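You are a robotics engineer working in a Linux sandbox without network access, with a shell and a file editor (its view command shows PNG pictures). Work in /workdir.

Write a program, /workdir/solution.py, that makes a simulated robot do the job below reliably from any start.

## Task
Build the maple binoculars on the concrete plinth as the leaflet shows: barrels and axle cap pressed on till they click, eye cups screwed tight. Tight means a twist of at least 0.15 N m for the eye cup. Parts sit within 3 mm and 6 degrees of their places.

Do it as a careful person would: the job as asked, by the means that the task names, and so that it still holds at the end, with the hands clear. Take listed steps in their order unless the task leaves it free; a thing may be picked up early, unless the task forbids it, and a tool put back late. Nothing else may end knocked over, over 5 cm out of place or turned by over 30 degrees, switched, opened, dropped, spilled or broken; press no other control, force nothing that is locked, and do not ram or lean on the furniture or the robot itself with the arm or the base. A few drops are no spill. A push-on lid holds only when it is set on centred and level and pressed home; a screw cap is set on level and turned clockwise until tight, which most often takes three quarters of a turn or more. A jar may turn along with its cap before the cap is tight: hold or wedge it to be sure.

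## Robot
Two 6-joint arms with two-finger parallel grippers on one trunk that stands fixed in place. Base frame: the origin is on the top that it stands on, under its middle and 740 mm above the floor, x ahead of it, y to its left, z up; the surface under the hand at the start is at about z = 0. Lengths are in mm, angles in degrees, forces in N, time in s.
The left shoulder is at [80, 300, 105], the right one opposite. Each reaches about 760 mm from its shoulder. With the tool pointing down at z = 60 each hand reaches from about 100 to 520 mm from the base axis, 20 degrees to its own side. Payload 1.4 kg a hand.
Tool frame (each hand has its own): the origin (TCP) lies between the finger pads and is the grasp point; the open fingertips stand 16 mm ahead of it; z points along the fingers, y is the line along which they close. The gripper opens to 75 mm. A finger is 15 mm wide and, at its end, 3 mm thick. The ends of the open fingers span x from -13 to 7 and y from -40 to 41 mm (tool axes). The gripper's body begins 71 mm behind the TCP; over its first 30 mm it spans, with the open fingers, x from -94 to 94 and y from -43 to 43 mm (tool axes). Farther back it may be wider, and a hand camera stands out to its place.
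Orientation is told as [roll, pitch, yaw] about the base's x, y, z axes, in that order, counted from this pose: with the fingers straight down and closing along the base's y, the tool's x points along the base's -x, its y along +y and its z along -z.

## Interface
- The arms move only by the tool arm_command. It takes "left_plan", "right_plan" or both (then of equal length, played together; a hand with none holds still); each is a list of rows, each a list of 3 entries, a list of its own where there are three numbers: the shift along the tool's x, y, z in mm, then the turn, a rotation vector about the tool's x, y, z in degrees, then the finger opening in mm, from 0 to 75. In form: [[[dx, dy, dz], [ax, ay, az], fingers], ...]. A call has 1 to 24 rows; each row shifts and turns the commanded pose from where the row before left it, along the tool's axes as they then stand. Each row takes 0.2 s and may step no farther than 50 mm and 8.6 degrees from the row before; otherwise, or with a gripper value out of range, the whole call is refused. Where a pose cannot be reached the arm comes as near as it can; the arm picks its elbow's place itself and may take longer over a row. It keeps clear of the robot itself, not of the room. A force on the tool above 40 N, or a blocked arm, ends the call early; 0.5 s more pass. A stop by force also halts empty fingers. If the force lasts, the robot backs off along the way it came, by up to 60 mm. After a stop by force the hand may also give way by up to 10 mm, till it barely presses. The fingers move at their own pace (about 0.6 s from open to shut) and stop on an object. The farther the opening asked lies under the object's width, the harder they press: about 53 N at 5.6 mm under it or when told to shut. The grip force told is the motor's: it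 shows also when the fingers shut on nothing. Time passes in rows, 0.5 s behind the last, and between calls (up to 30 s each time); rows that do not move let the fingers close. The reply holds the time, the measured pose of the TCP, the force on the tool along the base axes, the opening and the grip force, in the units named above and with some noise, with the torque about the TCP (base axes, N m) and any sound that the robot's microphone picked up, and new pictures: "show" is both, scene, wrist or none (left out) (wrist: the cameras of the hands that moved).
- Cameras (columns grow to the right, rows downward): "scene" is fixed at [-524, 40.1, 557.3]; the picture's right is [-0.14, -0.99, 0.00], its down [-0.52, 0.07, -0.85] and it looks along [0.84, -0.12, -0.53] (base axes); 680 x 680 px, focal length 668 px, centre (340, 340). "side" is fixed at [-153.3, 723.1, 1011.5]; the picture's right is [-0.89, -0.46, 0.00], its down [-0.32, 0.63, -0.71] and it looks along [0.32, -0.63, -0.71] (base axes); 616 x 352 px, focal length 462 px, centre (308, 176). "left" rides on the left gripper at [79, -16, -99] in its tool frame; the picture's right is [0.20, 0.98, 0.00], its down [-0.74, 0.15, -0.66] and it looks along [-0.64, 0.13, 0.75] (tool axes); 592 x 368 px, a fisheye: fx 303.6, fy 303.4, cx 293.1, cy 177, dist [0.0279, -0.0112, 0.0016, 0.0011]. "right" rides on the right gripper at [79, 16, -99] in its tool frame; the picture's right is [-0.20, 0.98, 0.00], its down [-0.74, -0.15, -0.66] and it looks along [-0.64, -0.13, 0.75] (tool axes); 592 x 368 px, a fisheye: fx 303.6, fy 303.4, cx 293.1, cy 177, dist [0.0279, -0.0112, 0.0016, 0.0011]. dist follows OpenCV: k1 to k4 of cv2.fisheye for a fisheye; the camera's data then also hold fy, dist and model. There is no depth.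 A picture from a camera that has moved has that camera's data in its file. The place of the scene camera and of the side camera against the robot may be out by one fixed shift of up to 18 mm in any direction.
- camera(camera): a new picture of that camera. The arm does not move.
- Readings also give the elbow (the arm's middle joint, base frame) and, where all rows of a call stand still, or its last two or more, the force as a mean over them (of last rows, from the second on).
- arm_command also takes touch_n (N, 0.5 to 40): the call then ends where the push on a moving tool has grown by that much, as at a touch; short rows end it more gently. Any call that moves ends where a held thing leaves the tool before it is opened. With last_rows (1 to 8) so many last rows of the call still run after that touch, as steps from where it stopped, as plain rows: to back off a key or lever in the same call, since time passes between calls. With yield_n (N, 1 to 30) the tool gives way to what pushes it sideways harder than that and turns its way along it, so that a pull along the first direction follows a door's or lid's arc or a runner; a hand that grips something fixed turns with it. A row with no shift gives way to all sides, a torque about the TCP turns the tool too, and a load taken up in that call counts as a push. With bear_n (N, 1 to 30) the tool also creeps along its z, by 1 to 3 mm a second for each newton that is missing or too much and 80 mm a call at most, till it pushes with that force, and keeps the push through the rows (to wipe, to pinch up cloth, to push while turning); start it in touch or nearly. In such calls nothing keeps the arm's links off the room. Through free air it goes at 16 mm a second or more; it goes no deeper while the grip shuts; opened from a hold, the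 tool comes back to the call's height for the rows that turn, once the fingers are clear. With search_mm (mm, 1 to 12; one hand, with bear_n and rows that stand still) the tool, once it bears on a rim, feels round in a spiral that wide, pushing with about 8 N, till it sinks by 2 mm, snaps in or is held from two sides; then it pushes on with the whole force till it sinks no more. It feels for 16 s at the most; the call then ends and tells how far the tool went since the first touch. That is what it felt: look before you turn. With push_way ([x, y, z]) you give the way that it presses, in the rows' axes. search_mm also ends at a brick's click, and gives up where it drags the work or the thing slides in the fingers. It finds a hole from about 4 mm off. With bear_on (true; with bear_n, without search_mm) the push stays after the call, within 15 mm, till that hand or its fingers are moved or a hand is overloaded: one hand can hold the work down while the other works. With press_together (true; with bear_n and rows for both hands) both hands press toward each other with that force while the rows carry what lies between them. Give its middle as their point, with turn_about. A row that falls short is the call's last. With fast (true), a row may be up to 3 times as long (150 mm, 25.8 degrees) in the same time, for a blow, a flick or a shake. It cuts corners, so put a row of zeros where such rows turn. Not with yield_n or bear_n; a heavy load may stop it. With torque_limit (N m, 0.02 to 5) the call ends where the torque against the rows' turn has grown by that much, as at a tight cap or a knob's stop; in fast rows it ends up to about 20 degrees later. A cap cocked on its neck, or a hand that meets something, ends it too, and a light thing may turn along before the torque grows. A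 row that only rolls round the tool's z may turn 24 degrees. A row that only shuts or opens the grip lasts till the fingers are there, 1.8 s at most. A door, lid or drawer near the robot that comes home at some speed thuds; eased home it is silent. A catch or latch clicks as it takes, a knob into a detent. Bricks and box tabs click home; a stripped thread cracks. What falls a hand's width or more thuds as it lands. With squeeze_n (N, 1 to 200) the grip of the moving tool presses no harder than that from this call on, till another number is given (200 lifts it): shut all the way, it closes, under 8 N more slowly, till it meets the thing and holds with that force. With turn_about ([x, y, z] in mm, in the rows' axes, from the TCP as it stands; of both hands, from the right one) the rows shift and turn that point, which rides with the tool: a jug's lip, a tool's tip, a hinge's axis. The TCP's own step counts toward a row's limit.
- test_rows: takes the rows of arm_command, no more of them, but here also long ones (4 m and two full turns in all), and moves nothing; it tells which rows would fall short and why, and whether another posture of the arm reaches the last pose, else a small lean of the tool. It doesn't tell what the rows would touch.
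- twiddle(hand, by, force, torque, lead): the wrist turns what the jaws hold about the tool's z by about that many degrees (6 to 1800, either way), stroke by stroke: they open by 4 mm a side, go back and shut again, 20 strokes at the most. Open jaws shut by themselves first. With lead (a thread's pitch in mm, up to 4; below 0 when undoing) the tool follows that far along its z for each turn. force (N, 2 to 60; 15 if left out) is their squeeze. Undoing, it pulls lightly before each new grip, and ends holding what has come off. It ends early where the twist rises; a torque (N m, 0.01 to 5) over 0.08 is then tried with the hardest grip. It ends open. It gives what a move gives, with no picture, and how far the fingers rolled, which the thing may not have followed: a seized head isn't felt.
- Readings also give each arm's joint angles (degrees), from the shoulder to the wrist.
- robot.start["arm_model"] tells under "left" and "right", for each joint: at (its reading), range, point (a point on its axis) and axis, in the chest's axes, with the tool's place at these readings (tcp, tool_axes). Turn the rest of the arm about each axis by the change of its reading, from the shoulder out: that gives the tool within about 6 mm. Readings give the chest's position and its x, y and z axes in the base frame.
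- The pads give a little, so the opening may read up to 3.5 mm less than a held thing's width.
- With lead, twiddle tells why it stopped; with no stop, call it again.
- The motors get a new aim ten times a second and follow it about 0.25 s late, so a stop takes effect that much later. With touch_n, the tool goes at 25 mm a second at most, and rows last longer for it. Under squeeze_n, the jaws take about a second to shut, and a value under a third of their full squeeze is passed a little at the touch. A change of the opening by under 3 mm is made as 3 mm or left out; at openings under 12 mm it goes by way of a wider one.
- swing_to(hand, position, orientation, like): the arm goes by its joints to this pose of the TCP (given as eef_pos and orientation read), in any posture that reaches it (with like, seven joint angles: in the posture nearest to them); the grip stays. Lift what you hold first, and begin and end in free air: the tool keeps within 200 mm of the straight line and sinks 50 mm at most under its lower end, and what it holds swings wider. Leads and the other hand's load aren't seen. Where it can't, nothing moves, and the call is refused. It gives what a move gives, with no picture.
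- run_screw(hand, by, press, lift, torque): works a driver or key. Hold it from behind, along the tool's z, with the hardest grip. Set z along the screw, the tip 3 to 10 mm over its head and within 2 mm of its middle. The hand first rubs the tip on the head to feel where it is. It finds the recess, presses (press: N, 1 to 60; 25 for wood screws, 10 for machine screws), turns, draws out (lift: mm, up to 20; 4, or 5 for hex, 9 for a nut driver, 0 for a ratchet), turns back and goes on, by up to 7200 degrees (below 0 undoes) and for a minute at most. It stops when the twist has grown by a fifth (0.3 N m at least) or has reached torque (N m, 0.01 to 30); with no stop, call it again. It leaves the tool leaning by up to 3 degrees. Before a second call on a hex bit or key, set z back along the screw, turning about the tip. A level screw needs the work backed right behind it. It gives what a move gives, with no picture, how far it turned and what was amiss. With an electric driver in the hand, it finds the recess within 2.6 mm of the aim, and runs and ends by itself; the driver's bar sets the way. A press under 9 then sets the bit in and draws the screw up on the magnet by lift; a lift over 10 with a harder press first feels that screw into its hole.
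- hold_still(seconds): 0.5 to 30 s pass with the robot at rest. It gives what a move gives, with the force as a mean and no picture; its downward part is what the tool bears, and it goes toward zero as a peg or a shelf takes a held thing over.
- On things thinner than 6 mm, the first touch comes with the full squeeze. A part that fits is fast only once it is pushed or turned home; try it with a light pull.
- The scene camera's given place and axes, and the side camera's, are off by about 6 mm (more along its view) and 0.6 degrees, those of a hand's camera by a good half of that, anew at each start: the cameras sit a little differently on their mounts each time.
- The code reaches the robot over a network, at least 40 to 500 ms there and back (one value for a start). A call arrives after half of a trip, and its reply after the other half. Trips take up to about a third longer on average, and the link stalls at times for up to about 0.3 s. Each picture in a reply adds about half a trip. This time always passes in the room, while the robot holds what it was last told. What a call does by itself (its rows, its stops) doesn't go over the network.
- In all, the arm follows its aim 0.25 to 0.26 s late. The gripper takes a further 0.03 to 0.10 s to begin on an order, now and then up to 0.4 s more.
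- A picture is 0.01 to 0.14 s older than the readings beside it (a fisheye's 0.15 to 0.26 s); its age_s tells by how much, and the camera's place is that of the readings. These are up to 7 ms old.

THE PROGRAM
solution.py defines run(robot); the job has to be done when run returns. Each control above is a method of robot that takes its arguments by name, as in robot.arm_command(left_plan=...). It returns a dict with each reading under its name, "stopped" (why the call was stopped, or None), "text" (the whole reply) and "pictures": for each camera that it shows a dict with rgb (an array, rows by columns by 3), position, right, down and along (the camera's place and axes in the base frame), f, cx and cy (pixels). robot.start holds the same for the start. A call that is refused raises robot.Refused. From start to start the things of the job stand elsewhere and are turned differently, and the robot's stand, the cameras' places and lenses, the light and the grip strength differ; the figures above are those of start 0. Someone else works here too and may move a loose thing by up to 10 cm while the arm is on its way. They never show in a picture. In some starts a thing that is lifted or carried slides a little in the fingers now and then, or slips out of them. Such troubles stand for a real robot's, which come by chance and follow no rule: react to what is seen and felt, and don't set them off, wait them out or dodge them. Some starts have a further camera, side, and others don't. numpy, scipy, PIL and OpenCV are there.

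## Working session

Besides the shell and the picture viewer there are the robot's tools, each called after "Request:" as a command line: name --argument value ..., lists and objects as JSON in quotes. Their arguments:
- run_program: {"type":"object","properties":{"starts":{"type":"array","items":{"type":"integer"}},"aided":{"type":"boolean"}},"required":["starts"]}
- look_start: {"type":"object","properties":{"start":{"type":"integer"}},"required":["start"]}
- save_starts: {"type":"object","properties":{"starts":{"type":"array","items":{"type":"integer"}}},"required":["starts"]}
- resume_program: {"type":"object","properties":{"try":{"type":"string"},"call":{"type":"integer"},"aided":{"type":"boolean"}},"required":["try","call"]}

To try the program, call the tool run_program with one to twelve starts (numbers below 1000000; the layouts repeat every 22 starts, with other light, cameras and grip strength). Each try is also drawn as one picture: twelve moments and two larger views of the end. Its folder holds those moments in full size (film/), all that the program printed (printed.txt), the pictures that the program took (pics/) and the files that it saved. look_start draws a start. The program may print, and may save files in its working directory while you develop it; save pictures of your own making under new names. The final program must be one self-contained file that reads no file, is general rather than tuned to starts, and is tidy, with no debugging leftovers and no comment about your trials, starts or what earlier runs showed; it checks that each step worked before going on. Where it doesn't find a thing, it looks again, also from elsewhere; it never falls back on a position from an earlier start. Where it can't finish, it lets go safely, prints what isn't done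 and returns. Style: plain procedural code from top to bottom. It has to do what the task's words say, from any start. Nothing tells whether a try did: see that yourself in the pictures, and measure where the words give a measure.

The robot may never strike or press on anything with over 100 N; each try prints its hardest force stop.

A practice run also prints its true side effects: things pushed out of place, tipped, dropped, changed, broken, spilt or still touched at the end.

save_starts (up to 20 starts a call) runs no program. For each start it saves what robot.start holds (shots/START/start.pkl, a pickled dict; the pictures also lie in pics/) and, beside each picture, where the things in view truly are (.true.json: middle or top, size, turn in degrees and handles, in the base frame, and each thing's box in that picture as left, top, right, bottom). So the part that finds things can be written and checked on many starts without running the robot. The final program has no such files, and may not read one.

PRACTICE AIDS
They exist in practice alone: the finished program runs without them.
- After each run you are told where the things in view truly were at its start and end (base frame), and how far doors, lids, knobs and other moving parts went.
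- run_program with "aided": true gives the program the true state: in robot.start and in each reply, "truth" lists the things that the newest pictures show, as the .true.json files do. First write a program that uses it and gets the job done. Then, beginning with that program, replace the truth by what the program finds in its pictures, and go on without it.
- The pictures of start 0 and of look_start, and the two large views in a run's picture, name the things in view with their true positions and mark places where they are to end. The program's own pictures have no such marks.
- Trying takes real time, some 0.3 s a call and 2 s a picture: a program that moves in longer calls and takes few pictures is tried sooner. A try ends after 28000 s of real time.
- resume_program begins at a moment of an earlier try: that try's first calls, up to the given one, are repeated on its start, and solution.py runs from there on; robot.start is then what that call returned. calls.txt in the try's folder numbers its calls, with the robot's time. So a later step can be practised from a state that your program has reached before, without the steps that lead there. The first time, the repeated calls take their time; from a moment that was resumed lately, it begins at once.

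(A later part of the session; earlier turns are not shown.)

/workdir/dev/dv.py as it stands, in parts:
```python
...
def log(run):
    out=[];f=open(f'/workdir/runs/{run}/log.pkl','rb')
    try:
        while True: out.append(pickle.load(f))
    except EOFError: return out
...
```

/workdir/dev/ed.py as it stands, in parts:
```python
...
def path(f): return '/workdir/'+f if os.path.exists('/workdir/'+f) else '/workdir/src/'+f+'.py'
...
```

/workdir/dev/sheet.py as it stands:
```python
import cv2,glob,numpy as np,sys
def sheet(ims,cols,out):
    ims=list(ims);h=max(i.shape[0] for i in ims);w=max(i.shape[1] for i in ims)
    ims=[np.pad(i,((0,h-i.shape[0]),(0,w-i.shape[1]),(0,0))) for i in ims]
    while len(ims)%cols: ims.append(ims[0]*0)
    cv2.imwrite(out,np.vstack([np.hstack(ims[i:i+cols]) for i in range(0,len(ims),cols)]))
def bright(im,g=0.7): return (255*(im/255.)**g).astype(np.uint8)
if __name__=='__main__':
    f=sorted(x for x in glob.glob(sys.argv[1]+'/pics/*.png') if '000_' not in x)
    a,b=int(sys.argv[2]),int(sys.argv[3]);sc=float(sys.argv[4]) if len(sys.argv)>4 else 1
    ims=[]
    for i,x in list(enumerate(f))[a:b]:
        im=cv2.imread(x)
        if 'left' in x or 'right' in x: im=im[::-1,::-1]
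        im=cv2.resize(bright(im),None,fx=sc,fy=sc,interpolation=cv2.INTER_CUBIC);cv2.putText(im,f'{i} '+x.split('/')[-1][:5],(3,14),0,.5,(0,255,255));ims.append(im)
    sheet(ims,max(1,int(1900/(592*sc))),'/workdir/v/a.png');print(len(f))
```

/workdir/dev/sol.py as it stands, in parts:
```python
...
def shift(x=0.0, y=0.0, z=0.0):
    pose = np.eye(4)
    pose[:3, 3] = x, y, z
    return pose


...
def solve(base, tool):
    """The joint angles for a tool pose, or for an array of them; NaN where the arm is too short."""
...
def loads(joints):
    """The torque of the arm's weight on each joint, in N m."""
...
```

```bash
cd /workdir; cat > /tmp/d3.py <<'E'
import sys;sys.path.insert(0,'/workdir/dev')
from dv import *
from scipy.spatial.transform import Rotation as R
import sol as S
np.set_printoptions(precision=2,suppress=True,linewidth=200)
D=np.diag([-1,1,-1.])
def pose(p,o):
    T=np.eye(4);T[:3,:3]=R.from_euler('xyz',o,degrees=True).as_matrix()@D;T[:3,3]=p;return T
def step(row):
    T=np.eye(4);T[:3,:3]=R.from_rotvec(np.round(row[1],2),degrees=True).as_matrix();T[:3,3]=np.round(row[0],1);return T
base=S.shift(60,-300)
def ang(r):
    a=np.delete(r['right_joint angles'],2)-[0,0,0,0,90,0];return a
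for run in('028_start1','028_start21','028_start9','028_start18'):
    C=None;rec=[];prev=None
    for n,name,kw,r in log(run):
        if name=='swing_to' and kw['hand']=='right': C=pose(kw['position'],kw['orientation'])
        if name=='arm_command' and 'right_plan' in kw and C is not None:
            P=[]
            for row in kw['right_plan']: C=C@step(row);P.append(C)
            if r['stopped'] or any('out of reach' in k for k in r): C=None;continue
            if len(P)>5 and np.abs(kw['right_plan'][-2][0]).max()<1e-6 and prev is not None and np.abs(kw['right_plan'][-1][1]).max()>.1:
                q=ang(r);aim=S.solve(base,P[-2]);rest=S.solve(base,P[-1]);way=np.sign(aim-rest)*(np.abs(aim-rest)>.2)
                way=way*(way*(q-prev)>3)
                rec.append(np.c_[aim-q,way,S.loads(q)])
        if 'right_joint angles' in r: prev=ang(r)
    a=np.array(rec);print(run,len(a))
    for j in range(6):
        b=a[:,j][a[:,j,1]!=0];y=b[:,0];out=[]
        for const in(0,1):
            X=np.c_[b[:,1],b[:,1]*np.abs(b[:,2]),b[:,2],np.ones(len(b))*const];w=np.ones(len(b))
            for _ in range(8): c=np.linalg.solve((X.T*w)@X+1e-3*np.eye(4),(X.T*w)@y);e=y-X@c;w=1/np.maximum(np.abs(e),.15)*.15
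            out+=[c,'mad %.2f'%(1.48*np.median(np.abs(e)))]
        print('  J%d'%(j+1),len(b),*out)
E
python3 /tmp/d3.py
```

```text
028_start1 109
  J1 35 [0.64 0.   0.   0.  ] mad 0.09 [0.64 0.   0.   0.01] mad 0.10
  J2 39 [ 0.54  0.14 -0.04  0.  ] mad 0.18 [ 0.52  0.14 -0.03 -0.06] mad 0.21
  J3 69 [ 2.26 -0.21 -0.04  0.  ] mad 0.20 [ 2.15 -0.18 -0.11  0.34] mad 0.20
  J4 71 [ 1.64 -0.2  -0.24  0.  ] mad 0.27 [ 1.7  -0.32  0.16 -0.18] mad 0.22
  J5 18 [ 0.98  0.25 -0.24  0.  ] mad 0.14 [ 0.98  0.16 -0.35 -0.02] mad 0.12
  J6 35 [ 0.91 -0.61 -0.64  0.  ] mad 0.11 [ 0.91 -0.64 -0.81  0.01] mad 0.10
028_start21 119
  J1 27 [0.61 0.   0.   0.  ] mad 0.12 [0.61 0.   0.   0.03] mad 0.14
  J2 38 [ 0.61  0.1  -0.04  0.  ] mad 0.32 [ 0.62  0.1  -0.05  0.05] mad 0.33
  J3 77 [ 0.44  0.13 -0.03  0.  ] mad 0.46 [-0.38  0.3  -0.38  1.75] mad 0.40
  J4 75 [ 1.03  0.29 -0.12  0.  ] mad 0.35 [ 1.06  0.22  0.21 -0.16] mad 0.34
  J5 20 [ 1.22 -0.01 -0.05  0.  ] mad 0.16 [ 1.23 -0.24 -0.27 -0.02] mad 0.14
  J6 29 [ 0.97 -0.43 -5.32  0.  ] mad 0.17 [ 0.97 -0.47 -4.76  0.02] mad 0.18
028_start9 67
  J1 21 [0.58 0.   0.   0.  ] mad 0.12 [ 0.6   0.    0.   -0.03] mad 0.14
  J2 24 [ 0.47  0.15 -0.05  0.  ] mad 0.18 [ 0.45  0.14 -0.02 -0.15] mad 0.18
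  J3 43 [ 0.41  0.16 -0.03  0.  ] mad 0.31 [ 0.85  0.07  0.13 -0.8 ] mad 0.30
  J4 44 [ 1.17  0.04 -0.24  0.  ] mad 0.25 [ 1.19  0.03 -0.08 -0.09] mad 0.19
  J5 12 [ 1.35 -0.81  0.43  0.  ] mad 0.08 [ 1.34 -0.95  0.12  0.04] mad 0.08
  J6 22 [ 0.88 -1.48 -0.14  0.  ] mad 0.14 [ 0.9  -2.09 -0.97  0.06] mad 0.15
028_start18 19
  J1 12 [0.68 0.   0.   0.  ] mad 0.18 [ 0.68  0.    0.   -0.08] mad 0.25
  J2 13 [ 0.48  0.1  -0.01  0.  ] mad 0.18 [ 0.33  0.13  0.02 -0.18] mad 0.19
  J3 10 [ 1.48 -0.09 -0.02  0.  ] mad 0.13 [-0.51  0.36 -0.52  2.2 ] mad 0.14
  J4 13 [ 1.33  0.47 -0.1   0.  ] mad 0.15 [ 1.31  0.51 -0.09  0.01] mad 0.15
  J5 8 [1.01 1.7  1.36 0.  ] mad 0.18 [ 0.86  1.66 -0.76 -0.25] mad 0.06
  J6 12 [ 0.87 -2.19 -0.03  0.  ] mad 0.21 [ 0.98 -3.74  1.76 -0.19] mad 0.14
```

```bash
cd /workdir; cat src/6_survey.py src/4_find.py; sed -n 120,241p src/1_base.py
```

```text
# ---------------------------------------------------------------- the table

CELL = 8
CELL_AXES = np.arange(-300, 1100, CELL), np.arange(-1000, 900, CELL)
CELLS = grid(*CELL_AXES, [0])
MAP_SHAPE = tuple(len(axis) for axis in CELL_AXES)


def cell_colours(view, z=0):
    """The colour that each cell of the table shows at the height z (-1 if it is not in view), and its pixel."""
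    pixels = project(view, apply(inv(view.pose), CELLS + z * UP))
    open_to = within(view, pixels, 2) & (sample(view.hand, pixels) == 0)
    return np.where(open_to, sample(view.colours, pixels).astype(int), -1), pixels


def bare_cells(view):
    colours, pixels = cell_colours(view)
    plain = cv2.erode((view.colours == COLOUR_INDEX["table"]).astype(np.uint8), np.ones((3, 3)))
    return (colours >= 0) & (sample(plain, pixels) > 0) & (norm(CELLS - view.pose[:3, 3], axis=1) < 4 * view.pose[2, 3])


def map_table(views):
    """Outlines the table top. Its sides that face away from the robot count as walls."""
    bare = np.any([bare_cells(view) for view in views], 0).reshape(MAP_SHAPE).astype(np.uint8)
    _, labels, sizes, _ = cv2.connectedComponentsWithStats(cv2.morphologyEx(bare, cv2.MORPH_OPEN, np.ones((4, 4))))
    cells = CELLS[((labels > 0) & (sizes[labels, 4] > 0.1 * sizes[1:, 4].max())).ravel(), :2]
    sides = ConvexHull(cells).equations
    job.inland = -(CELLS[:, :2] @ sides[:, :2].T + sides[:, 2]).max(1)
    job.walls = sides[sides[:, 0] > -0.3] * [1, 1, -1] - [0, 0, 5]


def board_pose(x, y, yaw):
    return shift(x, y) @ turn(2, yaw) @ turn(1, BOARD_LEAN)


def find_leaflet(views):
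    """Places the leaflet's board where the pictures show white on it and bare table round its foot."""
    def evidence(z):
        white, bare = np.zeros((2, len(CELLS)), np.float32)
        for view in views:
            colours, pixels = cell_colours(view, z)
            bright = np.log(sample(view.tone[..., 1], pixels)) > view.light + 0.25
            white += (colours > 0) & (colours <= COLOUR_INDEX["concrete"]) & bright
            bare += colours == COLOUR_INDEX["table"]
        return (np.minimum(white, 3) / 3 - 3 * np.minimum(bare, 2) / 2).reshape(MAP_SHAPE), np.minimum(bare, 1).reshape(MAP_SHAPE)

    across = np.linspace(-0.48, 0.48, 13) * BOARD_WIDTH
    probes = [(evidence(z)[0], grid([z * np.tan(BOARD_LEAN * DEG) + 4], across)) for z in (10, 60, 120, 190, 250)]
    around = np.vstack([grid([-8, -24], across), grid([10, 40], np.array([-1, 1]) * (BOARD_WIDTH / 2 + 12))])
    probes.append((evidence(0)[1], around))
    best = (-np.inf, None)
    for yaw in np.arange(-80, 80, 1.5):
        score = np.zeros(MAP_SHAPE, np.float32)
        for image, points in probes:
            for step in np.round(points @ turn(2, yaw)[:2, :2].T / CELL).astype(int):
                score += np.roll(image, -step, (0, 1))
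        score = np.where(job.inland > 0, score.ravel(), -np.inf)
        if score.max() > best[0]:
            best = (score.max(), (*CELLS[score.argmax(), :2], yaw))
    x, y, yaw = best[1]
    job.leaflet = [fixture(BOARD, board_pose(x, y, yaw)), fixture(STAND, shift(x, y) @ turn(2, yaw))]


def free_room(ignore=None):
    """How far each cell of the table top lies from its edge and from all that stands on it."""
    room, top = job.inland.copy(), job.inland > 0
    for thing in job.parts + job.fixtures + job.leaflet:
        if not thing.holder and thing is not ignore:
            for z in (5, 25):
                room[top] = np.minimum(room[top], distance_to(thing.form.layers, apply(inv(thing.pose), CELLS[top] + z * UP)))
    return room


def label_sign(views):
    """How plainly the pictures show the red label on the plinth's -y side (above 0) or on its +y side."""
    plinth, total = named("plinth")[0], 0
    for view, side in itertools.product(views, (-1, 1)):
        place_camera(view)
        pose, redness = seen_pose(view, plinth), []
        for along in (np.arange(-18, 19, 4), np.r_[-70:-39:6, 40:71:6]):
            points = grid(along, [side * 45.4], (13, 16, 19))
            pixels = project(view, apply(pose, points[in_sight(view, plinth, pose, points)]))
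            if len(pixels) > 12:
                tone = sample(view.tone, pixels)
                redness.append(np.percentile(np.log(tone[:, 0] / tone[:, 1]), 60))
        eye = inv(pose)[:3, 3]
        if len(redness) == 2 and side * unit(eye)[1] > 0.3:
            total -= side * np.clip((redness[0] - redness[1] - 0.1) / 0.1, -1, 2) * min(1, 300 / norm(eye))
    return total


# ---------------------------------------------------------------- looking round

def outlook(arm, azimuth, radius, z, tilt, aside=0, roll=0):
    """Postures with the hand at a place round the arm's base. Angles count towards the robot's middle."""
    inward = -np.sign(arm.base[1, 3])
    hand = turn(1, -np.asarray(tilt)) @ DOWN @ turn(0, inward * np.asarray(aside)) @ turn(2, inward * np.asarray(roll))
    hand[..., 0, 3], hand[..., 2, 3] = radius, z
    return solve(np.eye(4), turn(2, inward * np.asarray(azimuth)) @ hand)


def park(arm):
    """Draws the arm back over its own base."""
    rests = outlook(arm, np.array([0, -20, -40, 20]), 150, 165, 5)
    arm.rest = rests[np.argmax(np.minimum(clearance(arm, rests, 75), 25))]
    if np.abs(arm.rest - posture(arm)).max() > 3:
        travel(arm, arm.rest)


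def draw_back(arm):
    """The first move, when nothing is known of the room: straight back towards the base."""
    arm.rest = np.r_[posture(arm)[0], outlook(arm, 0, 150, 165, 5)[1:]]
    free_move(arm, between(posture(arm), arm.rest))


def look_round(arm):
    """Pictures from close to the arm's base, turned every way so that its errors show."""
    views = []
    for place in ((25, 175, 160, 5, 0, 0), (40, 190, 190, 20, 10, 15), (60, 165, 150, 0, 0, -15),
                  (80, 200, 200, 25, -10, 10), (50, 215, 230, 35, 15, 40), (30, 160, 150, 0, -20, -35),
                  (5, 140, 135, -10, 0, 0), (-10, 210, 220, 30, 0, -25), (-40, 170, 170, 10, 15, 20)):
        goal = outlook(arm, *place)
        if slack(arm, goal) > 2 and clearance(arm, goal[None], 75)[0] > ROOM and lowest(arm, goal[None])[0] > TALLEST_PART + 10:
            travel(arm, goal)
            views.append(look(arm))
    park(arm)
    return views


def survey():
    """Learns each arm's errors on its own map of the parts, then makes one map from all the pictures."""
    views = []
    for arm in job.arms.values():
        draw_back(arm)
    for arm in job.arms.values():
        views += look_round(arm)
        for part in list(job.parts):
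            forget(part)
    job.doubt *= 2
    for view in views + views:
        absorb(view)
        discover(view)
    fixed = [new_view(picture, name) for name, picture in job.robot.start["pictures"].items() if name not in job.arms]
    map_table(views + fixed)
    find_leaflet(views)
    job.surveyed = True
    search(views + fixed)
    face_label(views)


def face_label(views):
    """Turns the plinth's axes so that the label is on its -y side, with more pictures if need be."""
    plinth = named("plinth")[0]
    for x, y in ((0, 90), (0, -90), (60, 60), (-60, -60), (60, -60), (-60, 60)):
        if abs(label_sign(views)) > 1.5:
            break
        views = views + look_over(np.exp(-norm(CELLS - apply(plinth.pose, np.array([x, y, 0])), axis=1) / 15))
    if abs(label_sign(views)) < 0.5:
        raise Trouble("the plinth's label is not to be seen")
    plinth.pose = plinth.pose @ turn(2, 0 if label_sign(views) > 0 else 180)


def best_outlooks(weights):
    """Arms and free postures from which a picture shows most of the weighted cells well, the best first."""
    chosen = job.random.choice(len(CELLS), 200, p=weights / weights.sum())
    found = []
    for arm in job.arms.values():
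        places = grid(np.arange(-75, 110, 15), np.arange(130, 660, 55), (125, 170, 230), (-15, 5, 25, 45), (0,), (-45, 0, 45))
        goals = outlook(arm, *places.T)
        goals = goals[slack(arm, goals) > 4]
        tools = tool_pose(arm, goals)
        gain = well_seen(arm.view, apply(inv(tools @ mount(arm)), CELLS[chosen])).sum(1)
        gain *= tools[:, 1, 3] * np.sign(arm.base[1, 3]) > -60
        gain /= 1 + np.abs((goals - posture(arm)) / STRIDE).max(1) / 60 + 0.5 * (arm is not job.working)
        order = np.argsort(-gain)[:400]
        order = order[(clearance(arm, goals[order], 75) > 25) & (lowest(arm, goals[order]) > TALLEST_PART + 15)][:4]
        found += [(gain[i], arm, goals[i]) for i in order]
    return [entry[1:] for entry in sorted(found, key=lambda entry: -entry[0])]


def look_over(weights):
    """Takes a picture of the weighted cells. Gives a list of that view, or an empty one if no arm gets there."""
    for arm, goal in best_outlooks(weights):
        try:
            take_over(arm)
            arm.opening = 75.0
            travel(arm, goal)
        except Trouble:
            continue
        return [look(arm)]
    return []


def well_seen(view, seen):
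    """How good a picture gives of points in the camera's axes, from 0 to 1."""
    pixels = project(view, seen)
    open_to = within(view, pixels, 25) & (sample(cv2.dilate(view.hand, np.ones((31, 31))), pixels) == 0)
    return open_to * np.clip((400 - norm(seen, axis=-1)) / 150, 0, 1)


def hints(view):
    """How strongly each cell is suggested by a patch of about the size and colour of a lacking part."""
    strength = np.zeros(len(CELLS))
    for patch in patches(view)[0]:
        spot = on_level(view, patch.pixel, 8)
        size = np.sqrt(patch.area / np.pi) * norm(spot - view.pose[:3, 3]) / view.focal[0]
        if any(SHAPES[name].colour == patch.colour and 0.35 < size / SHAPES[name].size < 1.3 for name in lacking()):
            strength += np.exp(-(norm(CELLS - spot, axis=1) / 25) ** 2)
    return strength


def search(views, near=None, tries=25):
    """Looks where the pictures hint at a part or have not shown bare table, till no part is lacking."""
    interest = np.ones(len(CELLS)) if near is None else 0.01 + np.exp(-(norm(CELLS[:, :2] - near[:2], axis=1) / 120) ** 2)
    interest *= np.min([norm(CELLS - arm.base[:3, 3], axis=1) for arm in job.arms.values()], 0) < 760
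    hinted = [(view, hints(view)) for view in views if lacking()]
    for view in views:
        interest *= np.where(bare_cells(view), 0.05 if view.arm else 0.3, 1)
    for _ in range(tries):
        if not lacking():
            return
        weights = (interest + 30 * sum(strength for _, strength in hinted)) * (free_room() > 15)
        known = lacking()
        for view in look_over(weights):
            left = np.where(bare_cells(view), 0.03, 1 - 0.7 * well_seen(view, apply(inv(view.pose), CELLS)))
            interest *= left
            hinted = [(old, strength * left * (lacking() == known or hints(old) > 0.01)) for old, strength in hinted]
            hinted.append((view, 0.3 * left * hints(view)))
    if lacking():
        raise Trouble("not found: " + ", ".join(lacking()))


def take_over(arm):
    """Gets the other arm out of the way of this one."""
    if job.working is not arm:
        park(other_arm(arm))
    job.working = arm


# ---------------------------------------------------------------- finding parts

def named(name):
    return [part for part in job.parts if part.name == name]


def lacking():
    return [name for name in SHAPES if len(named(name)) < (2 if name in PAIRED else 1)]


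def add_part(name, pose):
    number = min(set(range(MOST_PARTS)) - {part.number for part in job.parts})
    part = Record(name=name, form=SHAPES[name], pose=pose, number=number, holder=None, built=False,
                  slot=slice(2 * ERRORS + 6 * number, 2 * ERRORS + 6 * number + 6))
    job.parts.append(part)
    level = 0.15 if slant(pose) < 1 else 1.0
    reset_doubt(part, [40, 40, level, level, level, 10])
    return part


def known(part):
    return any(other is part for other in job.parts)


def forget(part):
    job.parts[:] = [other for other in job.parts if other is not part]
    set_doubt(part.slot, np.zeros(6))


def rests(name):
    """The poses in which a part is looked for, each with the period of its turn about the vertical."""
    form = SHAPES[name]
    found = [(np.eye(4), form.period)]
    if form.lying and (name == "barrel" or name in job.dropped):
        found.append((shift(z=form.lying[1]) @ turn(1, form.lying[0]), 360))
    return found


def guesses(view, blob, name, blind):
    """The poses of a kind of part that cover a patch of colour best, each with its overlap."""
    form = SHAPES[name]
    rows, columns = np.nonzero(blob)
    centre, to_camera, found = np.array([columns.mean(), rows.mean()]), inv(view.pose), []
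    for rest, period in rests(name):
        middle = apply(rest, np.vstack(form.body)).mean(0)
        aim = on_level(view, centre, middle[2])
        if norm(aim - view.pose[:3, 3]) > 30 * form.size:
            continue
        for yaw in range(0, max(period, 1), 12):
            pose = shift(*aim[:2]) @ turn(2, yaw) @ shift(*-middle[:2]) @ rest
            mask = silhouette(view, form.body, to_camera @ pose)
            moments = cv2.moments(mask & ~blind, True)
            if not 0.5 < moments["m00"] / len(rows) < 2:
                continue
            pose[:3, 3] += aim - on_level(view, np.array([moments["m10"], moments["m01"]]) / moments["m00"], middle[2])
            mask = silhouette(view, form.body, to_camera @ pose)
            whole, mask = cv2.countNonZero(mask), mask & ~blind
            if cv2.countNonZero(mask) > 0.6 * whole:
                found.append((cv2.countNonZero(mask & blob) / cv2.countNonZero(mask | blob), name, pose))
    return sorted(found, key=lambda guess: -guess[0])[:3]


def band_round(mask):
    return cv2.dilate(mask, np.ones((13, 13))) > cv2.dilate(mask, np.ones((7, 7)))


def table_round(view, mask, blind):
    """The share of bare table in a band round a mask."""
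    around = band_round(mask) & (blind == 0)
    return np.mean(view.colours[around] == COLOUR_INDEX["table"]) if around.any() else 0


WARM = ("maple", "walnut", "red")


def warm_colour(view, blob):
    """Tells the warm colours apart by a whole patch, since glare makes single pixels look alike."""
    table = view.tone[band_round(blob) & (view.colours == COLOUR_INDEX["table"])]
    light = np.log(view.tone[blob > 0] / np.median(table, 0))
    red, green = np.percentile([light[:, 0] - light[:, 1], light[:, 1]], 75, axis=1)
    return "red" if red > 0.78 else "walnut" if red - 0.3 * green > 0.43 else "maple"


def identify(view, blob, colour, blind):
    """Adds the part that a patch of colour shows, if it plainly shows one that is lacking."""
    if all(SHAPES[name].colour != colour for name in lacking()):
        return
    found = [guess for name, form in SHAPES.items() if form.colour == colour
             for guess in guesses(view, blob, name, blind) if guess[0] > 0.6]
    if not any(name in lacking() for _, name, _ in found):
        return
    scored = []
    for overlap, name, pose in found:
        part = add_part(name, pose)
        fit = try_part(view, part, farthest=3)
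        forget(part)
        if fit and fit.share > 0.55:
            scored.append((overlap + fit.share, name, view.pose @ fit.pose, pose, fit))
    if not scored:
        return
    score, name, _, pose, fit = max(scored, key=lambda entry: entry[0])
    rival = max([entry[0] for entry in scored if entry[1] != name], default=0)
    on_table = table_round(view, silhouette(view, SHAPES[name].body, fit.pose), blind) > 0.55
    if name in lacking() and on_table and score > 1.35 and score > rival + 0.12:
        use_fit(view, add_part(name, pose), fit)


def patches(view):
    """The patches of colour that stand alone on the table and may be lacking parts, and where nothing can be told."""
    blind = view.hand.copy()
    for thing in job.parts + job.leaflet:
        if in_picture(view, thing):
            blind |= cv2.dilate(silhouette(view, thing.form.hulls, seen_pose(view, thing)), np.ones((5, 5)))
    found = []
    for colours in sorted({WARM if SHAPES[name].colour in WARM else (SHAPES[name].colour,) for name in lacking()}):
        mask = np.isin(view.colours, [COLOUR_INDEX[colour] for colour in colours]).astype(np.uint8) & ~blind
        mask = cv2.morphologyEx(mask, cv2.MORPH_OPEN, np.ones((3, 3)))
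        for contour in cv2.findContours(mask, cv2.RETR_EXTERNAL, cv2.CHAIN_APPROX_SIMPLE)[0]:
            if within(view, contour[:, 0], 1).mean() > 0.8:
                blob = cv2.drawContours(np.zeros_like(blind), [contour], 0, 1, -1)
                if table_round(view, blob, blind) > 0.4:
                    colour = warm_colour(view, blob) if colours is WARM else colours[0]
                    found.append(Record(area=cv2.countNonZero(blob), colour=colour, blob=blob, pixel=contour.mean(0)[0]))
    return sorted(found, key=lambda patch: -patch.area), blind


def discover(view):
    """Looks in a hand's picture for the parts that are not known yet, the large patches first."""
    found, blind = patches(view)
    for patch in found:
        if patch.area > 60:
            identify(view, patch.blob, patch.colour, blind)
    core = np.minimum(np.maximum(x - 1.08 * layer.narrow * y, layer.x0), layer.x1)
    radius = layer.r0 - layer.narrow * (core - layer.x0)
    if layer.r1 != layer.r0:
        radius = radius + np.interp(z, [layer.z0, layer.z1], [0, layer.r1 - layer.r0])
    return np.hypot(x - core, np.maximum(y - layer.y, 0)) - radius


def distance_to(layers, points):
    """The signed distance of points from a shape whose holes are filled."""
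    nearest = np.full(points.shape[:-1], np.inf)
    for layer in layers:
        side = side_distance(layer, points)
        level = np.maximum(layer.z0 - points[..., 2], points[..., 2] - layer.z1)
        both = np.hypot(np.maximum(side, 0), np.maximum(level, 0))
        nearest = np.minimum(nearest, both + np.minimum(np.maximum(side, level), 0))
    return nearest


def filled(layers, points):
    result = np.zeros(len(points), bool)
    for layer in layers:
        inside = (side_distance(layer, points) < 0) & (points[:, 2] > layer.z0) & (points[:, 2] < layer.z1)
        for x, radius in layer.holes:
            inside &= np.hypot(points[:, 0] - x, points[:, 1]) > radius
        result |= inside
    return result


def outline(layer, radius):
    """The points of a layer's outline that face the directions AROUND."""
    x = np.where(AROUND[:, 0] > layer.narrow, layer.x1, layer.x0)
    core = np.c_[x, np.sign(AROUND[:, 1]) * layer.y]
    return core + AROUND * (radius - layer.narrow * (x - layer.x0))[:, None]


def spread(loop, z, spacing):
    """Evenly spaced points on a closed line at height z, with their tangents."""
    loop = np.vstack([loop, loop[:1]])
    length = np.r_[0, np.cumsum(norm(np.diff(loop, axis=0), axis=1))]
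    count = int(np.clip(length[-1] / spacing, 12, 110))
    at = (np.arange(count) + 0.5) * length[-1] / count
    before, after = (np.c_[np.interp(at + d, length, loop[:, 0]), np.interp(at + d, length, loop[:, 1]),
                           np.full(count, z)] for d in (-0.3, 0.3))
    return (before + after) / 2, unit(after - before) * length[-1] / count


def rims(layers):
    """Points on a shape's edges, tangents as long as their spacing, and for outer corners the faces' normals and chamfer."""
    found = []
    for layer in layers:
        for z, radius, outer in zip((layer.z0, layer.z1), (layer.r0, layer.r1), layer.chamfers):
            for loop, chamfer in [(outline(layer, radius), outer)] + [(AROUND * r + [x, 0], CHAMFER) for x, r in layer.holes]:
                on, along = spread(loop, z, 2.5)
                faces = np.stack([np.cross(unit(along), UP), np.tile(UP, (len(on), 1))], 1)
                signs = grid((-1, 1), (-1, 1))
                inside = np.array([filled(layers, on - (sign * [0.5, 0.1]) @ faces) for sign in signs]).T
                faces *= (inside @ signs * (inside.sum(1, keepdims=True) == 1))[..., None]
                edge = inside.sum(1) % 2 == 1
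                found.append((on[edge], along[edge], faces[edge], np.full((edge.sum(), 1), chamfer)))
    return [np.concatenate(column) for column in zip(*found)]


def packing(layers):
    """Balls that cover a shape's surface, as rows of x, y, z and radius."""
    rows = []
    for layer in layers:
        radius = max(layer.r0, layer.r1)
        spans = ((layer.x0 - radius, layer.x1 + radius), (-layer.y - radius, layer.y + radius), (layer.z0, layer.z1))
        rows.append(grid(*[np.linspace(a + 3, b - 3, int((b - a) / 9) + 2) if b - a > 9 else [(a + b) / 2]
                           for a, b in spans]))
    centres = np.vstack(rows)
    centres = centres[np.abs(distance_to(layers, centres) + 4) < 5]
    return np.c_[centres, np.full(len(centres), 5)]


def shape(colour, layers, period=0, lying=None):
    """A kind of part. It looks alike every period degrees about its z (0: round).

    lying is its slant and the height of its origin when it rests on its side.
    """
    hulls = [np.vstack([np.c_[outline(layer, r)[::6], np.full(30, z)]
                        for z, r in ((layer.z0, layer.r0), (layer.z1, layer.r1))]) for layer in layers]
    skin = np.vstack(hulls)
    middle = (skin.min(0) + skin.max(0)) / 2
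    return Record(colour=colour, layers=layers, period=period, lying=lying, height=layers[-1].z1,
                  rims=rims(layers), hulls=hulls, body=[hull for hull, layer in zip(hulls, layers) if layer.r0 + layer.y > 5],
                  balls=packing(layers), skin=skin, middle=middle, size=norm(skin - middle, axis=1).max())


def ring(colour, radius, height):
    return shape(colour, [solid(0, height, radius, holes=[(0, 4.4)])], lying=(90, radius))


BARREL_X, PIN_X = 52, 32  # from the middle of the plinth to a barrel and to an eyepiece pin
SHAPES = {
    "plinth": shape("concrete", [
        solid(0, 22, 4.2, x=(-90.8, 90.8), y=40.8, chamfers=(0.1, 0)),
        solid(22, 32, 4.2, x=(-90.8, 90.8), y=40.8, holes=[(-BARREL_X, 28.5), (BARREL_X, 28.5)])], period=180),
    "lens hood": shape("walnut", [
        solid(0, 25.7, 27.9, holes=[(0, 18)]), solid(25.7, 32.9, 23.4, holes=[(0, 21.2)], chamfers=(0, 0.2))], lying=(90, 28)),
    "lens": shape("blue", [solid(0, 15, 20.5, chamfers=(1, 1.3))], lying=(90, 20.5)),
    "barrel": shape("maple", [
        solid(0, 15.2, 27.9, 28, holes=[(0, 24.6)], chamfers=(0.2, 0)), solid(15.2, 19.4, 28, 28.1),
        solid(19.4, 52, 28.1, 21.8, chamfers=(0, 0.7)), solid(52, 75, 8, chamfers=(0, 1.3))], lying=(100.6, 31.1)),
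    "bridge": shape("walnut", [
        solid(0, 10, 20.7, x=(-BARREL_X, BARREL_X), holes=[(-BARREL_X, 8.6), (BARREL_X, 8.6)], chamfers=(0.4, 0.6)),
        solid(10, 19, 3.9, x=(-30, -30), chamfers=(0, 1.2)), solid(10, 19, 3.9, x=(30, 30), chamfers=(0, 1.2)),
        solid(10, 74, 3.75, chamfers=(0, 1.2))], period=180),
    "prism housing": shape("maple", [
        solid(0, 31.8, 23.8, x=(0, 20), narrow=0.37, chamfers=(0.1, 0.5)),
        solid(31.8, 78, 3.75, x=(20, 20), chamfers=(0, 1.5))], period=360),
    "yoke": shape("walnut", [
        solid(0, 11, 14.8, x=(-PIN_X, PIN_X), holes=[(-PIN_X, 4.6), (0, 4.6), (PIN_X, 4.6)], chamfers=(0.4, 0.6))], period=180),
    "focus ring": ring("walnut", 13.1, 13),
    "dioptre ring": ring("red", 13.1, 12),
    "axle cap": shape("brass", [solid(0, 10.3, 7.8), solid(10.3, 14.3, 7.8, 4.8)], lying=(90, 8)),
    "long eyepiece": ring("maple", 11.95, 25.9),
    "short eyepiece": ring("maple", 11.95, 13.8),
    "eye cup": shape("black", [
        solid(0, 10, 13.2, holes=[(0, 4.35)]), solid(10, 17.8, 12.8, 15.6, holes=[(0, 9)])], lying=(82, 13)),
}
PAIRED = ("lens hood", "lens", "barrel", "prism housing", "eye cup")
```

```bash
cd /workdir; cat src/3_see.py
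```

```text
# ---------------------------------------------------------------- pictures

# Log red/green and log blue/green, counted from those of the table top.
COLOURS = {"table": (0, 0), "grey": (0.16, 0.12), "concrete": (0.2, -0.04), "maple": (0.31, -0.13),
           "walnut": (0.52, -0.21), "red": (1.1, 0.02), "blue": (-0.45, 0.6), "brass": (0.42, -0.8),
           "floor": (-0.05, 0.22)}
COLOUR_INDEX = {name: i for i, name in enumerate(list(COLOURS) + ["black"])}


def picture_pose(picture):
    left, _, right = np.linalg.svd(np.array([picture["right"], picture["down"], picture["along"]]).T)
    pose = shift(*picture["position"])
    pose[:3, :3] = left @ right
    return pose


def colour_map(rgb, camera):
    """Names each pixel's colour. The table top is the reference, which takes out the camera's cast."""
    light = np.log(cv2.GaussianBlur(rgb.astype(np.float32), (0, 0), 1.0) + 6)
    red, blue, green = light[..., 0] - light[..., 1], light[..., 2] - light[..., 1], light[..., 1]
    table = (red < -0.07) & (red > -0.35) & (blue < 0.03) & (blue > -0.3) & (green > 3.8)
    if table.mean() > 0.1 or camera not in job.table_colour:
        job.table_colour[camera] = [np.median(c[table]) if table.any() else usual
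                                    for c, usual in ((red, -0.15), (blue, -0.09), (green, 4.6))]
    red, blue, green = (c - own for c, own in zip((red, blue, green), job.table_colour[camera]))
    names = np.argmin([(red - a) ** 2 + (blue - b) ** 2 for a, b in COLOURS.values()], 0).astype(np.uint8)
    names[(names <= COLOUR_INDEX["concrete"]) & (names > 0) & (green < -0.35)] = COLOUR_INDEX["black"]
    names[(names == 0) & (green < -1.1)] = COLOUR_INDEX["black"]
    return names


def new_view(picture, camera):
    rgb = np.asarray(picture["rgb"])
    view = Record(focal=np.array([picture["f"], picture.get("fy", picture["f"])]),
                  centre=np.array([picture["cx"], picture["cy"]]), dist=picture.get("dist"),
                  limit=np.array(rgb.shape[1::-1]) - 1, pose=picture_pose(picture), arm=job.arms.get(camera),
                  tone=cv2.GaussianBlur(rgb.astype(np.float32) + 6, (0, 0), 0.5),
                  colours=colour_map(rgb, camera), light=job.table_colour[camera][2],
                  hand=np.zeros(rgb.shape[:2], np.uint8), seen={})
    if view.arm:
        view.read = solve(view.arm.base, view.pose @ inv(view.arm.mount)) - GIVE * view.arm.strain
        view.width = view.arm.width
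        for side, piece in HAND_PIECES:
            corners = apply(inv(mount(view.arm)) @ shift(y=side * view.width / 2), piece.corners)
            between = np.linspace(corners[:, None], corners[None], 7).reshape(-1, 3)
            paint(view.hand, project(view, between[between[:, 2] > 1]))
        view.hand = cv2.dilate(view.hand, np.ones((7, 7)))
    return view


def fisheye_gain(view, angle):
    return 1 + np.polyval(list(view.dist)[::-1] + [0], angle ** 2)


def project(view, points):
    """The pixels of points that are given in the camera's axes."""
    if view.dist is None:
        scale = 1 / np.maximum(points[..., 2], 1)
    else:
        off = np.hypot(points[..., 0], points[..., 1]) + 1e-9
        angle = np.arctan2(off, points[..., 2])
        scale = angle * fisheye_gain(view, np.minimum(angle, 1.5)) / off
    return points[..., :2] * scale[..., None] * view.focal + view.centre


def on_level(view, pixels, z):
    """Where the pixels' rays meet the height z; far away for rays that do not go down."""
    flat = (np.asarray(pixels, float) - view.centre) / view.focal
    off = norm(flat, axis=-1, keepdims=True)
    angle = np.arctan(off)
    if view.dist is not None:
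        for _ in range(5):
            angle = off / fisheye_gain(view, angle)
    ray = np.concatenate([unit(flat) * np.sin(angle), np.cos(angle)], -1) @ view.pose[:3, :3].T
    return view.pose[:3, 3] + ray * np.abs(view.pose[2, 3] - z) / np.maximum(-ray[..., 2:], 0.01)


def within(view, pixels, border=0):
    return ((pixels >= border) & (pixels <= view.limit - border)).all(-1)


def sample(image, pixels):
    x, y = (np.clip(pixels[..., i] + 0.5, 0, image.shape[1 - i] - 1).astype(int) for i in (0, 1))
    return image[y, x]


def paint(mask, pixels):
    cv2.fillConvexPoly(mask, cv2.convexHull(np.round(pixels * 8).astype(np.int32)), 1, shift=3)


def silhouette(view, hulls, pose):
    """The mask of a shape at this pose in the camera's axes."""
    mask = np.zeros_like(view.hand)
    for hull in hulls:
        paint(mask, project(view, apply(pose, hull)))
    return mask


# ---------------------------------------------------------------- what a picture should show

def place_camera(view):
    """Updates the view's pose, and how that pose depends on the arm's errors."""
    arm = view.arm
    poses = chain(true_base(arm), view.read + joint_error(arm, view.read))
    view.pose = poses[6] @ mount(arm)
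    joints = jacobian(poses, view.pose[:3, 3])
    view.by_error = np.hstack([lever(view.pose[:3, 3] - true_base(arm)[:3, 3]), joints, joints * loads(view.read),
                               joints, block_diag(poses[6, :3, :3], poses[6, :3, :3])])


def world_pose(part):
    """A held part's pose is kept in the axes of that hand's camera."""
    return tool_pose(part.holder) @ mount(part.holder) @ part.pose if part.holder else part.pose


def seen_pose(view, part):
    return part.pose if part.holder and part.holder is view.arm else inv(view.pose) @ world_pose(part)


def seen_by_state(view, part):
    """How the part's pose in the camera's axes depends on the filter's state."""
    matrix = np.zeros((6, len(job.doubt)))
    if part.holder:
        matrix[:, part.slot] = np.eye(6)
    else:
        axes = block_diag(view.pose[:3, :3].T, view.pose[:3, :3].T)
        matrix[:, part.slot] = axes
        matrix[:, view.arm.slot] = -axes @ lever(part.pose[:3, 3] - view.pose[:3, 3]) @ view.by_error
    return matrix


def edges(form, eye):
    """A shape's rims and the lines where its sides turn away from the eye: points, sharp corners, and tangents.

    The tangents' length is the points' weight. It is less where two faces meet in view, as there the light decides.
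    """
    corners, along, faces, chamfers = form.rims
    to_side, to_flat = ((eye - corners) * faces[:, 0]).sum(1)[:, None], ((eye - corners) * faces[:, 1]).sum(1)[:, None]
    outer = to_side * to_flat < 0
    rim = corners - chamfers * np.where(outer & (np.abs(to_side) > np.abs(to_flat)), faces[:, 0], faces[:, 1])
    points, tangents = [], [along * np.where(outer, 1, 0.4)]
    for layer in form.layers:
        foot, rise, grow = outline(layer, layer.r0), layer.z1 - layer.z0, layer.r1 - layer.r0
        facing = ((eye[:2] - foot) * AROUND).sum(1) > grow / rise * (eye[2] - layer.z0)
        count = int(rise / 2)
        for i in np.flatnonzero(facing != np.roll(facing, 1)):
            along = np.r_[AROUND[i] * grow, rise] / count
            points.append(np.r_[foot[i], layer.z0] + (np.arange(count)[:, None] + 0.5) * along)
            tangents.append(np.tile(along, (count, 1)))
    return np.vstack([rim] + points), np.vstack([corners] + points), np.vstack(tangents)


def behind_layers(layers, points, eye, margin):
    """Which points the layers, grown by the margin, hide from the eye."""
    way = eye - points
    way[np.abs(way) < 1e-6] = 1e-6
    start = 0.5 / norm(way, axis=1)
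    flat = (way[:, :2] ** 2).sum(1)
    hidden = np.zeros(len(points), bool)
    for layer in layers:
        ends = (np.array([[layer.z0 + 0.1], [layer.z1 - 0.1]]) - points[:, 2]) / way[:, 2]
        enter, leave = np.maximum(ends.min(0), start), np.minimum(ends.max(0), 1)
        closest = [((x - points[:, 0]) * way[:, 0] - points[:, 1] * way[:, 1]) / flat for x in {layer.x0, layer.x1}]
        steps = np.minimum(np.maximum([enter, leave, -points[:, 1] / way[:, 1]] + closest, enter), leave)
        on = points + steps[..., None] * way
        blocked = (enter < leave) & (side_distance(layer, on).min(0) < margin)
        for x, radius in layer.holes:
            blocked &= np.hypot(on[:2, :, 0] - x, on[:2, :, 1]).max(0) > radius - margin
        hidden |= blocked
    return hidden


def behind_hand(arm, width, points):
    """Which points, given in the camera's axes, the hand hides."""
    hidden = np.zeros(len(points), bool)
    for side, piece in HAND_PIECES:
        camera = shift(y=-side * width / 2) @ mount(arm)
        room = 1.0 - piece.faces[:, 3] - piece.faces[:, :3] @ camera[:3, 3]
        rate = points @ camera[:3, :3].T @ piece.faces[:, :3].T + 1e-9
        enter = np.where(rate < 0, room / rate, 0).max(1)
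        hidden |= enter < np.where(rate > 0, room / rate, 1).min(1).clip(max=1)
    return hidden


def in_sight(view, part, pose, points):
    """Which points of a part, at this pose in the camera's axes, the picture shows."""
    seen = apply(pose, points)
    keep = within(view, project(view, seen), 4)
    keep[keep] = ~behind_layers(part.form.layers, points[keep], inv(pose)[:3, 3], -0.15)
    keep[keep] = ~behind_hand(view.arm, view.width, seen[keep])
    middle = apply(pose, part.form.middle)
    for other in job.parts:
        if other is part or not keep.any():
            continue
        other_pose = seen_pose(view, other)
        centre = apply(other_pose, other.form.middle)
        along = np.clip(centre @ middle / (middle @ middle), 0, 1)
        if norm(centre - along * middle) < other.form.size + part.form.size:
            back = inv(other_pose)
            keep[keep] = ~behind_layers(other.form.layers, apply(back, seen[keep]), back[:3, 3], 0.5)
    return keep


def visible_edges(view, part, pose):
    points, corners, tangents = edges(part.form, inv(pose)[:3, 3])
    keep = in_sight(view, part, pose, corners)
    return points[keep], tangents[keep]


# ---------------------------------------------------------------- matching edges

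def crossing(view, pose, points, tangents):
    """For edge points: pixel, direction across the edge, length in pixels, and pixels across per step of the pose."""
    seen, along = apply(pose, points), tangents @ pose[:3, :3].T
    normal = unit(np.cross(seen, along))
    pixels, across, ahead = project(view, np.stack([seen, seen + 0.1 * normal, seen + 0.1 * along]))
    rate = 10 * norm(across - pixels, axis=1)[:, None]
    by_step = rate * np.c_[normal, np.cross(seen - pose[:3, 3], normal) * DEG]
    return pixels, unit(across - pixels), 10 * norm(ahead - pixels, axis=1), by_step


def contrast(tone, pixels, across):
    """How strongly brightness and colour change across the edge at these pixels (points x samples x 2)."""
    along = across[:, None, ::-1] * [1, -1]
    change = 0
    for aside, sign in itertools.product((-0.7, 0.7), (-0.5, 0.5)):
        at = (pixels + aside * along + sign * across[:, None]).astype(np.float32)
        light = cv2.remap(tone, at, None, cv2.INTER_LINEAR, borderMode=cv2.BORDER_REPLICATE)
        change = change + sign * light
    grey = change.mean(-1, keepdims=True)
    return np.sqrt((grey[..., 0] ** 2 + 2 * ((change - grey) ** 2).sum(-1)) / (4 * light.mean((1, 2))[:, None]))


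def nearest_edge(view, pixels, across, reach):
    """How far across each point the likeliest edge lies, and how strong it is."""
    offsets = np.arange(-reach - 0.5, reach + 0.51, 0.5)
    strength = contrast(view.tone, pixels[:, None] + across[:, None] * offsets[:, None], across)
    left, here, right = strength[:, :-2], strength[:, 1:-1], strength[:, 2:]
    peaks = here * (here >= left) * (here > right)
    best = (np.arange(len(pixels)), (peaks * np.exp(-(offsets[1:-1] / reach) ** 2)).argmax(1))
    fine = 0.25 * (left - right)[best] / np.minimum((left - 2 * here + right)[best], -1e-6)
    return offsets[1:-1][best[1]] + np.clip(fine, -0.25, 0.25), peaks[best]


def best_shift(view, pixels, across, doubt, reach):
    """The shift in the picture that lays the edge points best on edges."""
    some = slice(None, None, len(pixels) // 100 + 1)
    shifts = grid(*[np.linspace(-reach, reach, int(min(2 * reach + 1, 51)))] * 2)
    unlikely = ((shifts @ inv(doubt + np.eye(2))) * shifts).sum(1)
    shifts, unlikely = shifts[unlikely < 14], unlikely[unlikely < 14]
    strength = contrast(view.tone, pixels[some, None] + shifts, across[some])
    return shifts[(np.minimum(strength, 0.45).mean(0) * (1 - 0.015 * unlikely)).argmax()]


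def match(view, part, pose, doubt, farthest=45):
    """Fits the part's edges to the picture, from a pose in the camera's axes that has this covariance.

    Gives the step from that pose, the picture's evidence as information and pull, and the share of edges found.
    """
    points, tangents = visible_edges(view, part, pose)
    if len(points) < 12:
        return None
    pixels, across, length, by_step = crossing(view, pose, points, tangents)
    if length.sum() < 30:
        return None
    step, reaches = np.zeros(6), (2.5, 1.5, 1.5)
    loose = np.sqrt(((by_step @ doubt) * by_step).sum(1).max())
    if loose > 1.0:
        middle = apply(pose, points.mean(0))
        moves = (project(view, middle + np.eye(3)) - project(view, middle)).T @ lever(middle - pose[:3, 3])[:3]
        spread_px = moves @ doubt @ moves.T
        found = best_shift(view, pixels, across, spread_px, min(3 * loose, farthest))
        step, reaches = doubt @ moves.T @ inv(spread_px + 0.3 * np.eye(2)) @ found, (4, 3, 2.5, 2, 1.5, 1.5)
    for reach in reaches:
        pixels, across, length, by_step = crossing(view, nudge(pose, step), points, tangents)
        offset, strength = nearest_edge(view, pixels, across, reach)
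        weight = np.minimum(length / 3, 1) * np.clip((strength - 0.12) / 0.5, 0, 1) / 0.4 ** 2
        wanted, miss = offset + by_step @ step, offset
        for scale in (reach / 2, reach / 3, reach / 4):
            weighed = by_step.T * weight / (1 + (miss / scale) ** 2)
            information, pull = weighed @ by_step, weighed @ wanted
            step = np.linalg.solve(np.eye(6) + doubt @ information, doubt @ pull)
            miss = wanted - by_step @ step
    good = (np.abs(miss) < np.maximum(0.7, 0.4 * norm(by_step[:, :3], axis=1))) & (strength > 0.2)
    return Record(step=step, pose=nudge(pose, step), information=information, pull=pull,
                  share=length[good].sum() / length.sum(), length=length[good].sum())


def colour_share(view, part, pose, colour):
    """The share of the part's open surface that shows this colour."""
    mask = cv2.erode(silhouette(view, part.form.body, pose), np.ones((3, 3))) > view.hand
    return np.mean(view.colours[mask] == COLOUR_INDEX[colour]) if mask.sum() > 15 else np.nan


# ---------------------------------------------------------------- the filter

def correct(by_state, information, pull):
    """One Kalman update of the arms' errors and the parts' poses."""
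    shared = job.doubt @ by_state.T
    gain = shared @ inv(np.eye(len(pull)) + information @ by_state @ shared)
    change = gain @ pull
    job.doubt -= gain @ information @ shared.T
    job.doubt = (job.doubt + job.doubt.T) / 2
    for arm in job.arms.values():
        arm.error = arm.error + change[arm.slot]
    for part in job.parts:
        part.pose = nudge(part.pose, change[part.slot])


def set_doubt(slot, spreads):
    job.doubt[slot, :] = job.doubt[:, slot] = 0
    job.doubt[slot, slot] = np.diag(np.square(spreads))


def looseness(part, spreads):
    """The covariance of a part's pose for these spreads along and about the table's axes."""
    axes = world_pose(part)[:3, :3] @ part.pose[:3, :3].T
    spin = part.pose[:3, 2] * (part.form.period == 0)
    factor = block_diag(axes.T, (np.eye(3) - np.outer(spin, spin)) @ axes.T) * spreads
    return factor @ factor.T


def add_doubt(part, spreads):
    job.doubt[part.slot, part.slot] += looseness(part, spreads)


def reset_doubt(part, spreads):
    set_doubt(part.slot, np.zeros(6))
    add_doubt(part, spreads)


def evidence(view, part, fit):
    """A fit's information and pull, allowing for the bias that blur gives to the edges of small things."""
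    ray = apply(fit.pose, part.form.middle)
    pixel = norm(ray) / view.focal[0]
    bias = block_diag(np.eye(3) * (0.05 + 0.2 * pixel) ** 2 + np.outer(ray, ray) * (0.15 * pixel / part.form.size) ** 2,
                      np.eye(3) * (0.3 * pixel / part.form.size / DEG) ** 2)
    damping = inv(np.eye(6) + fit.information @ bias)
    return damping @ fit.information, damping @ fit.pull


def use_fit(view, part, fit):
    correct(seen_by_state(view, part), *evidence(view, part, fit))
    place_camera(view)
    view.seen[part.number] = fit


def try_part(view, part, farthest=45):
    by_state = seen_by_state(view, part)
    return match(view, part, seen_pose(view, part), by_state @ job.doubt @ by_state.T, farthest)


def in_picture(view, part):
    middle = apply(seen_pose(view, part), part.form.middle)
    return norm(middle) < 40 * part.form.size and within(view, project(view, middle), -300 * part.form.size / norm(middle))


SLIP = [0.7, 0.7, 3, 3, 3, 1]  # how a part may slide in the fingers


def follow_held(view, part):
    """Keeps the pose that a held part had when it was gripped, unless the picture plainly shows that it has slid."""
    own = job.doubt[part.slot, part.slot]
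    loose = own + looseness(part, SLIP)
    fit = match(view, part, part.pose, loose)
    if not fit or fit.share < 0.45:
        return
    information, pull = evidence(view, part, fit)
    gains = [pull @ doubt @ np.linalg.solve(np.eye(6) + information @ doubt, pull) for doubt in (own, loose)]
    view.seen[part.number] = fit
    if gains[1] - gains[0] > 12:
        add_doubt(part, SLIP)
        use_fit(view, part, fit)


def try_nearby(view, part, fit):
    """A loose part that fits badly may have been shifted or turned a little. Gives the better fit."""
    by_state = seen_by_state(view, part)
    spreads, kept = [4, 4, 0, 0, 0, 8], part.pose
    doubt = by_state @ job.doubt @ by_state.T + by_state[:, part.slot] @ looseness(part, spreads) @ by_state[:, part.slot].T
    for angle in (0, -18, 18) if part.form.period else (0,):
        pose = nudge(kept, np.r_[0, 0, 0, 0, 0, angle])
        other = match(view, part, inv(view.pose) @ pose, doubt)
        if other and other.share > max(fit.share + 0.15, 0.65):
            part.pose, fit = pose, other
    if part.pose is not kept:
        add_doubt(part, spreads)
    return fit


def absorb(view):
    """Matches the known parts in a hand's picture, the plainest first. Forgets loose ones that are plainly gone."""
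    arm = view.arm
    arm.error[JITTER] = 0
    set_doubt(slice(arm.slot.start + JITTER.start, arm.slot.start + JITTER.stop), ERROR_SPREAD[JITTER])
    place_camera(view)
    view.seen = {}
    if held_by(arm):
        follow_held(view, held_by(arm))
    missed = []
    for part in sorted(job.parts, key=lambda part: norm(seen_pose(view, part)[:3, 3]) / part.form.size):
        if not part.holder and in_picture(view, part):
            fit = try_part(view, part)
            if fit and fit.share < 0.7 and job.surveyed and not part.built:
                fit = try_nearby(view, part, fit)
            if fit and fit.share > 0.5 and not colour_share(view, part, fit.pose, "table") > 0.6:
                use_fit(view, part, fit)
            elif fit and not part.built:
                missed.append(part)
    for part in missed:
        pose = seen_pose(view, part)
        if job.surveyed and norm(pose[:3, 3]) < 20 * part.form.size and colour_share(view, part, pose, "table") > 0.6:
            forget(part)
```

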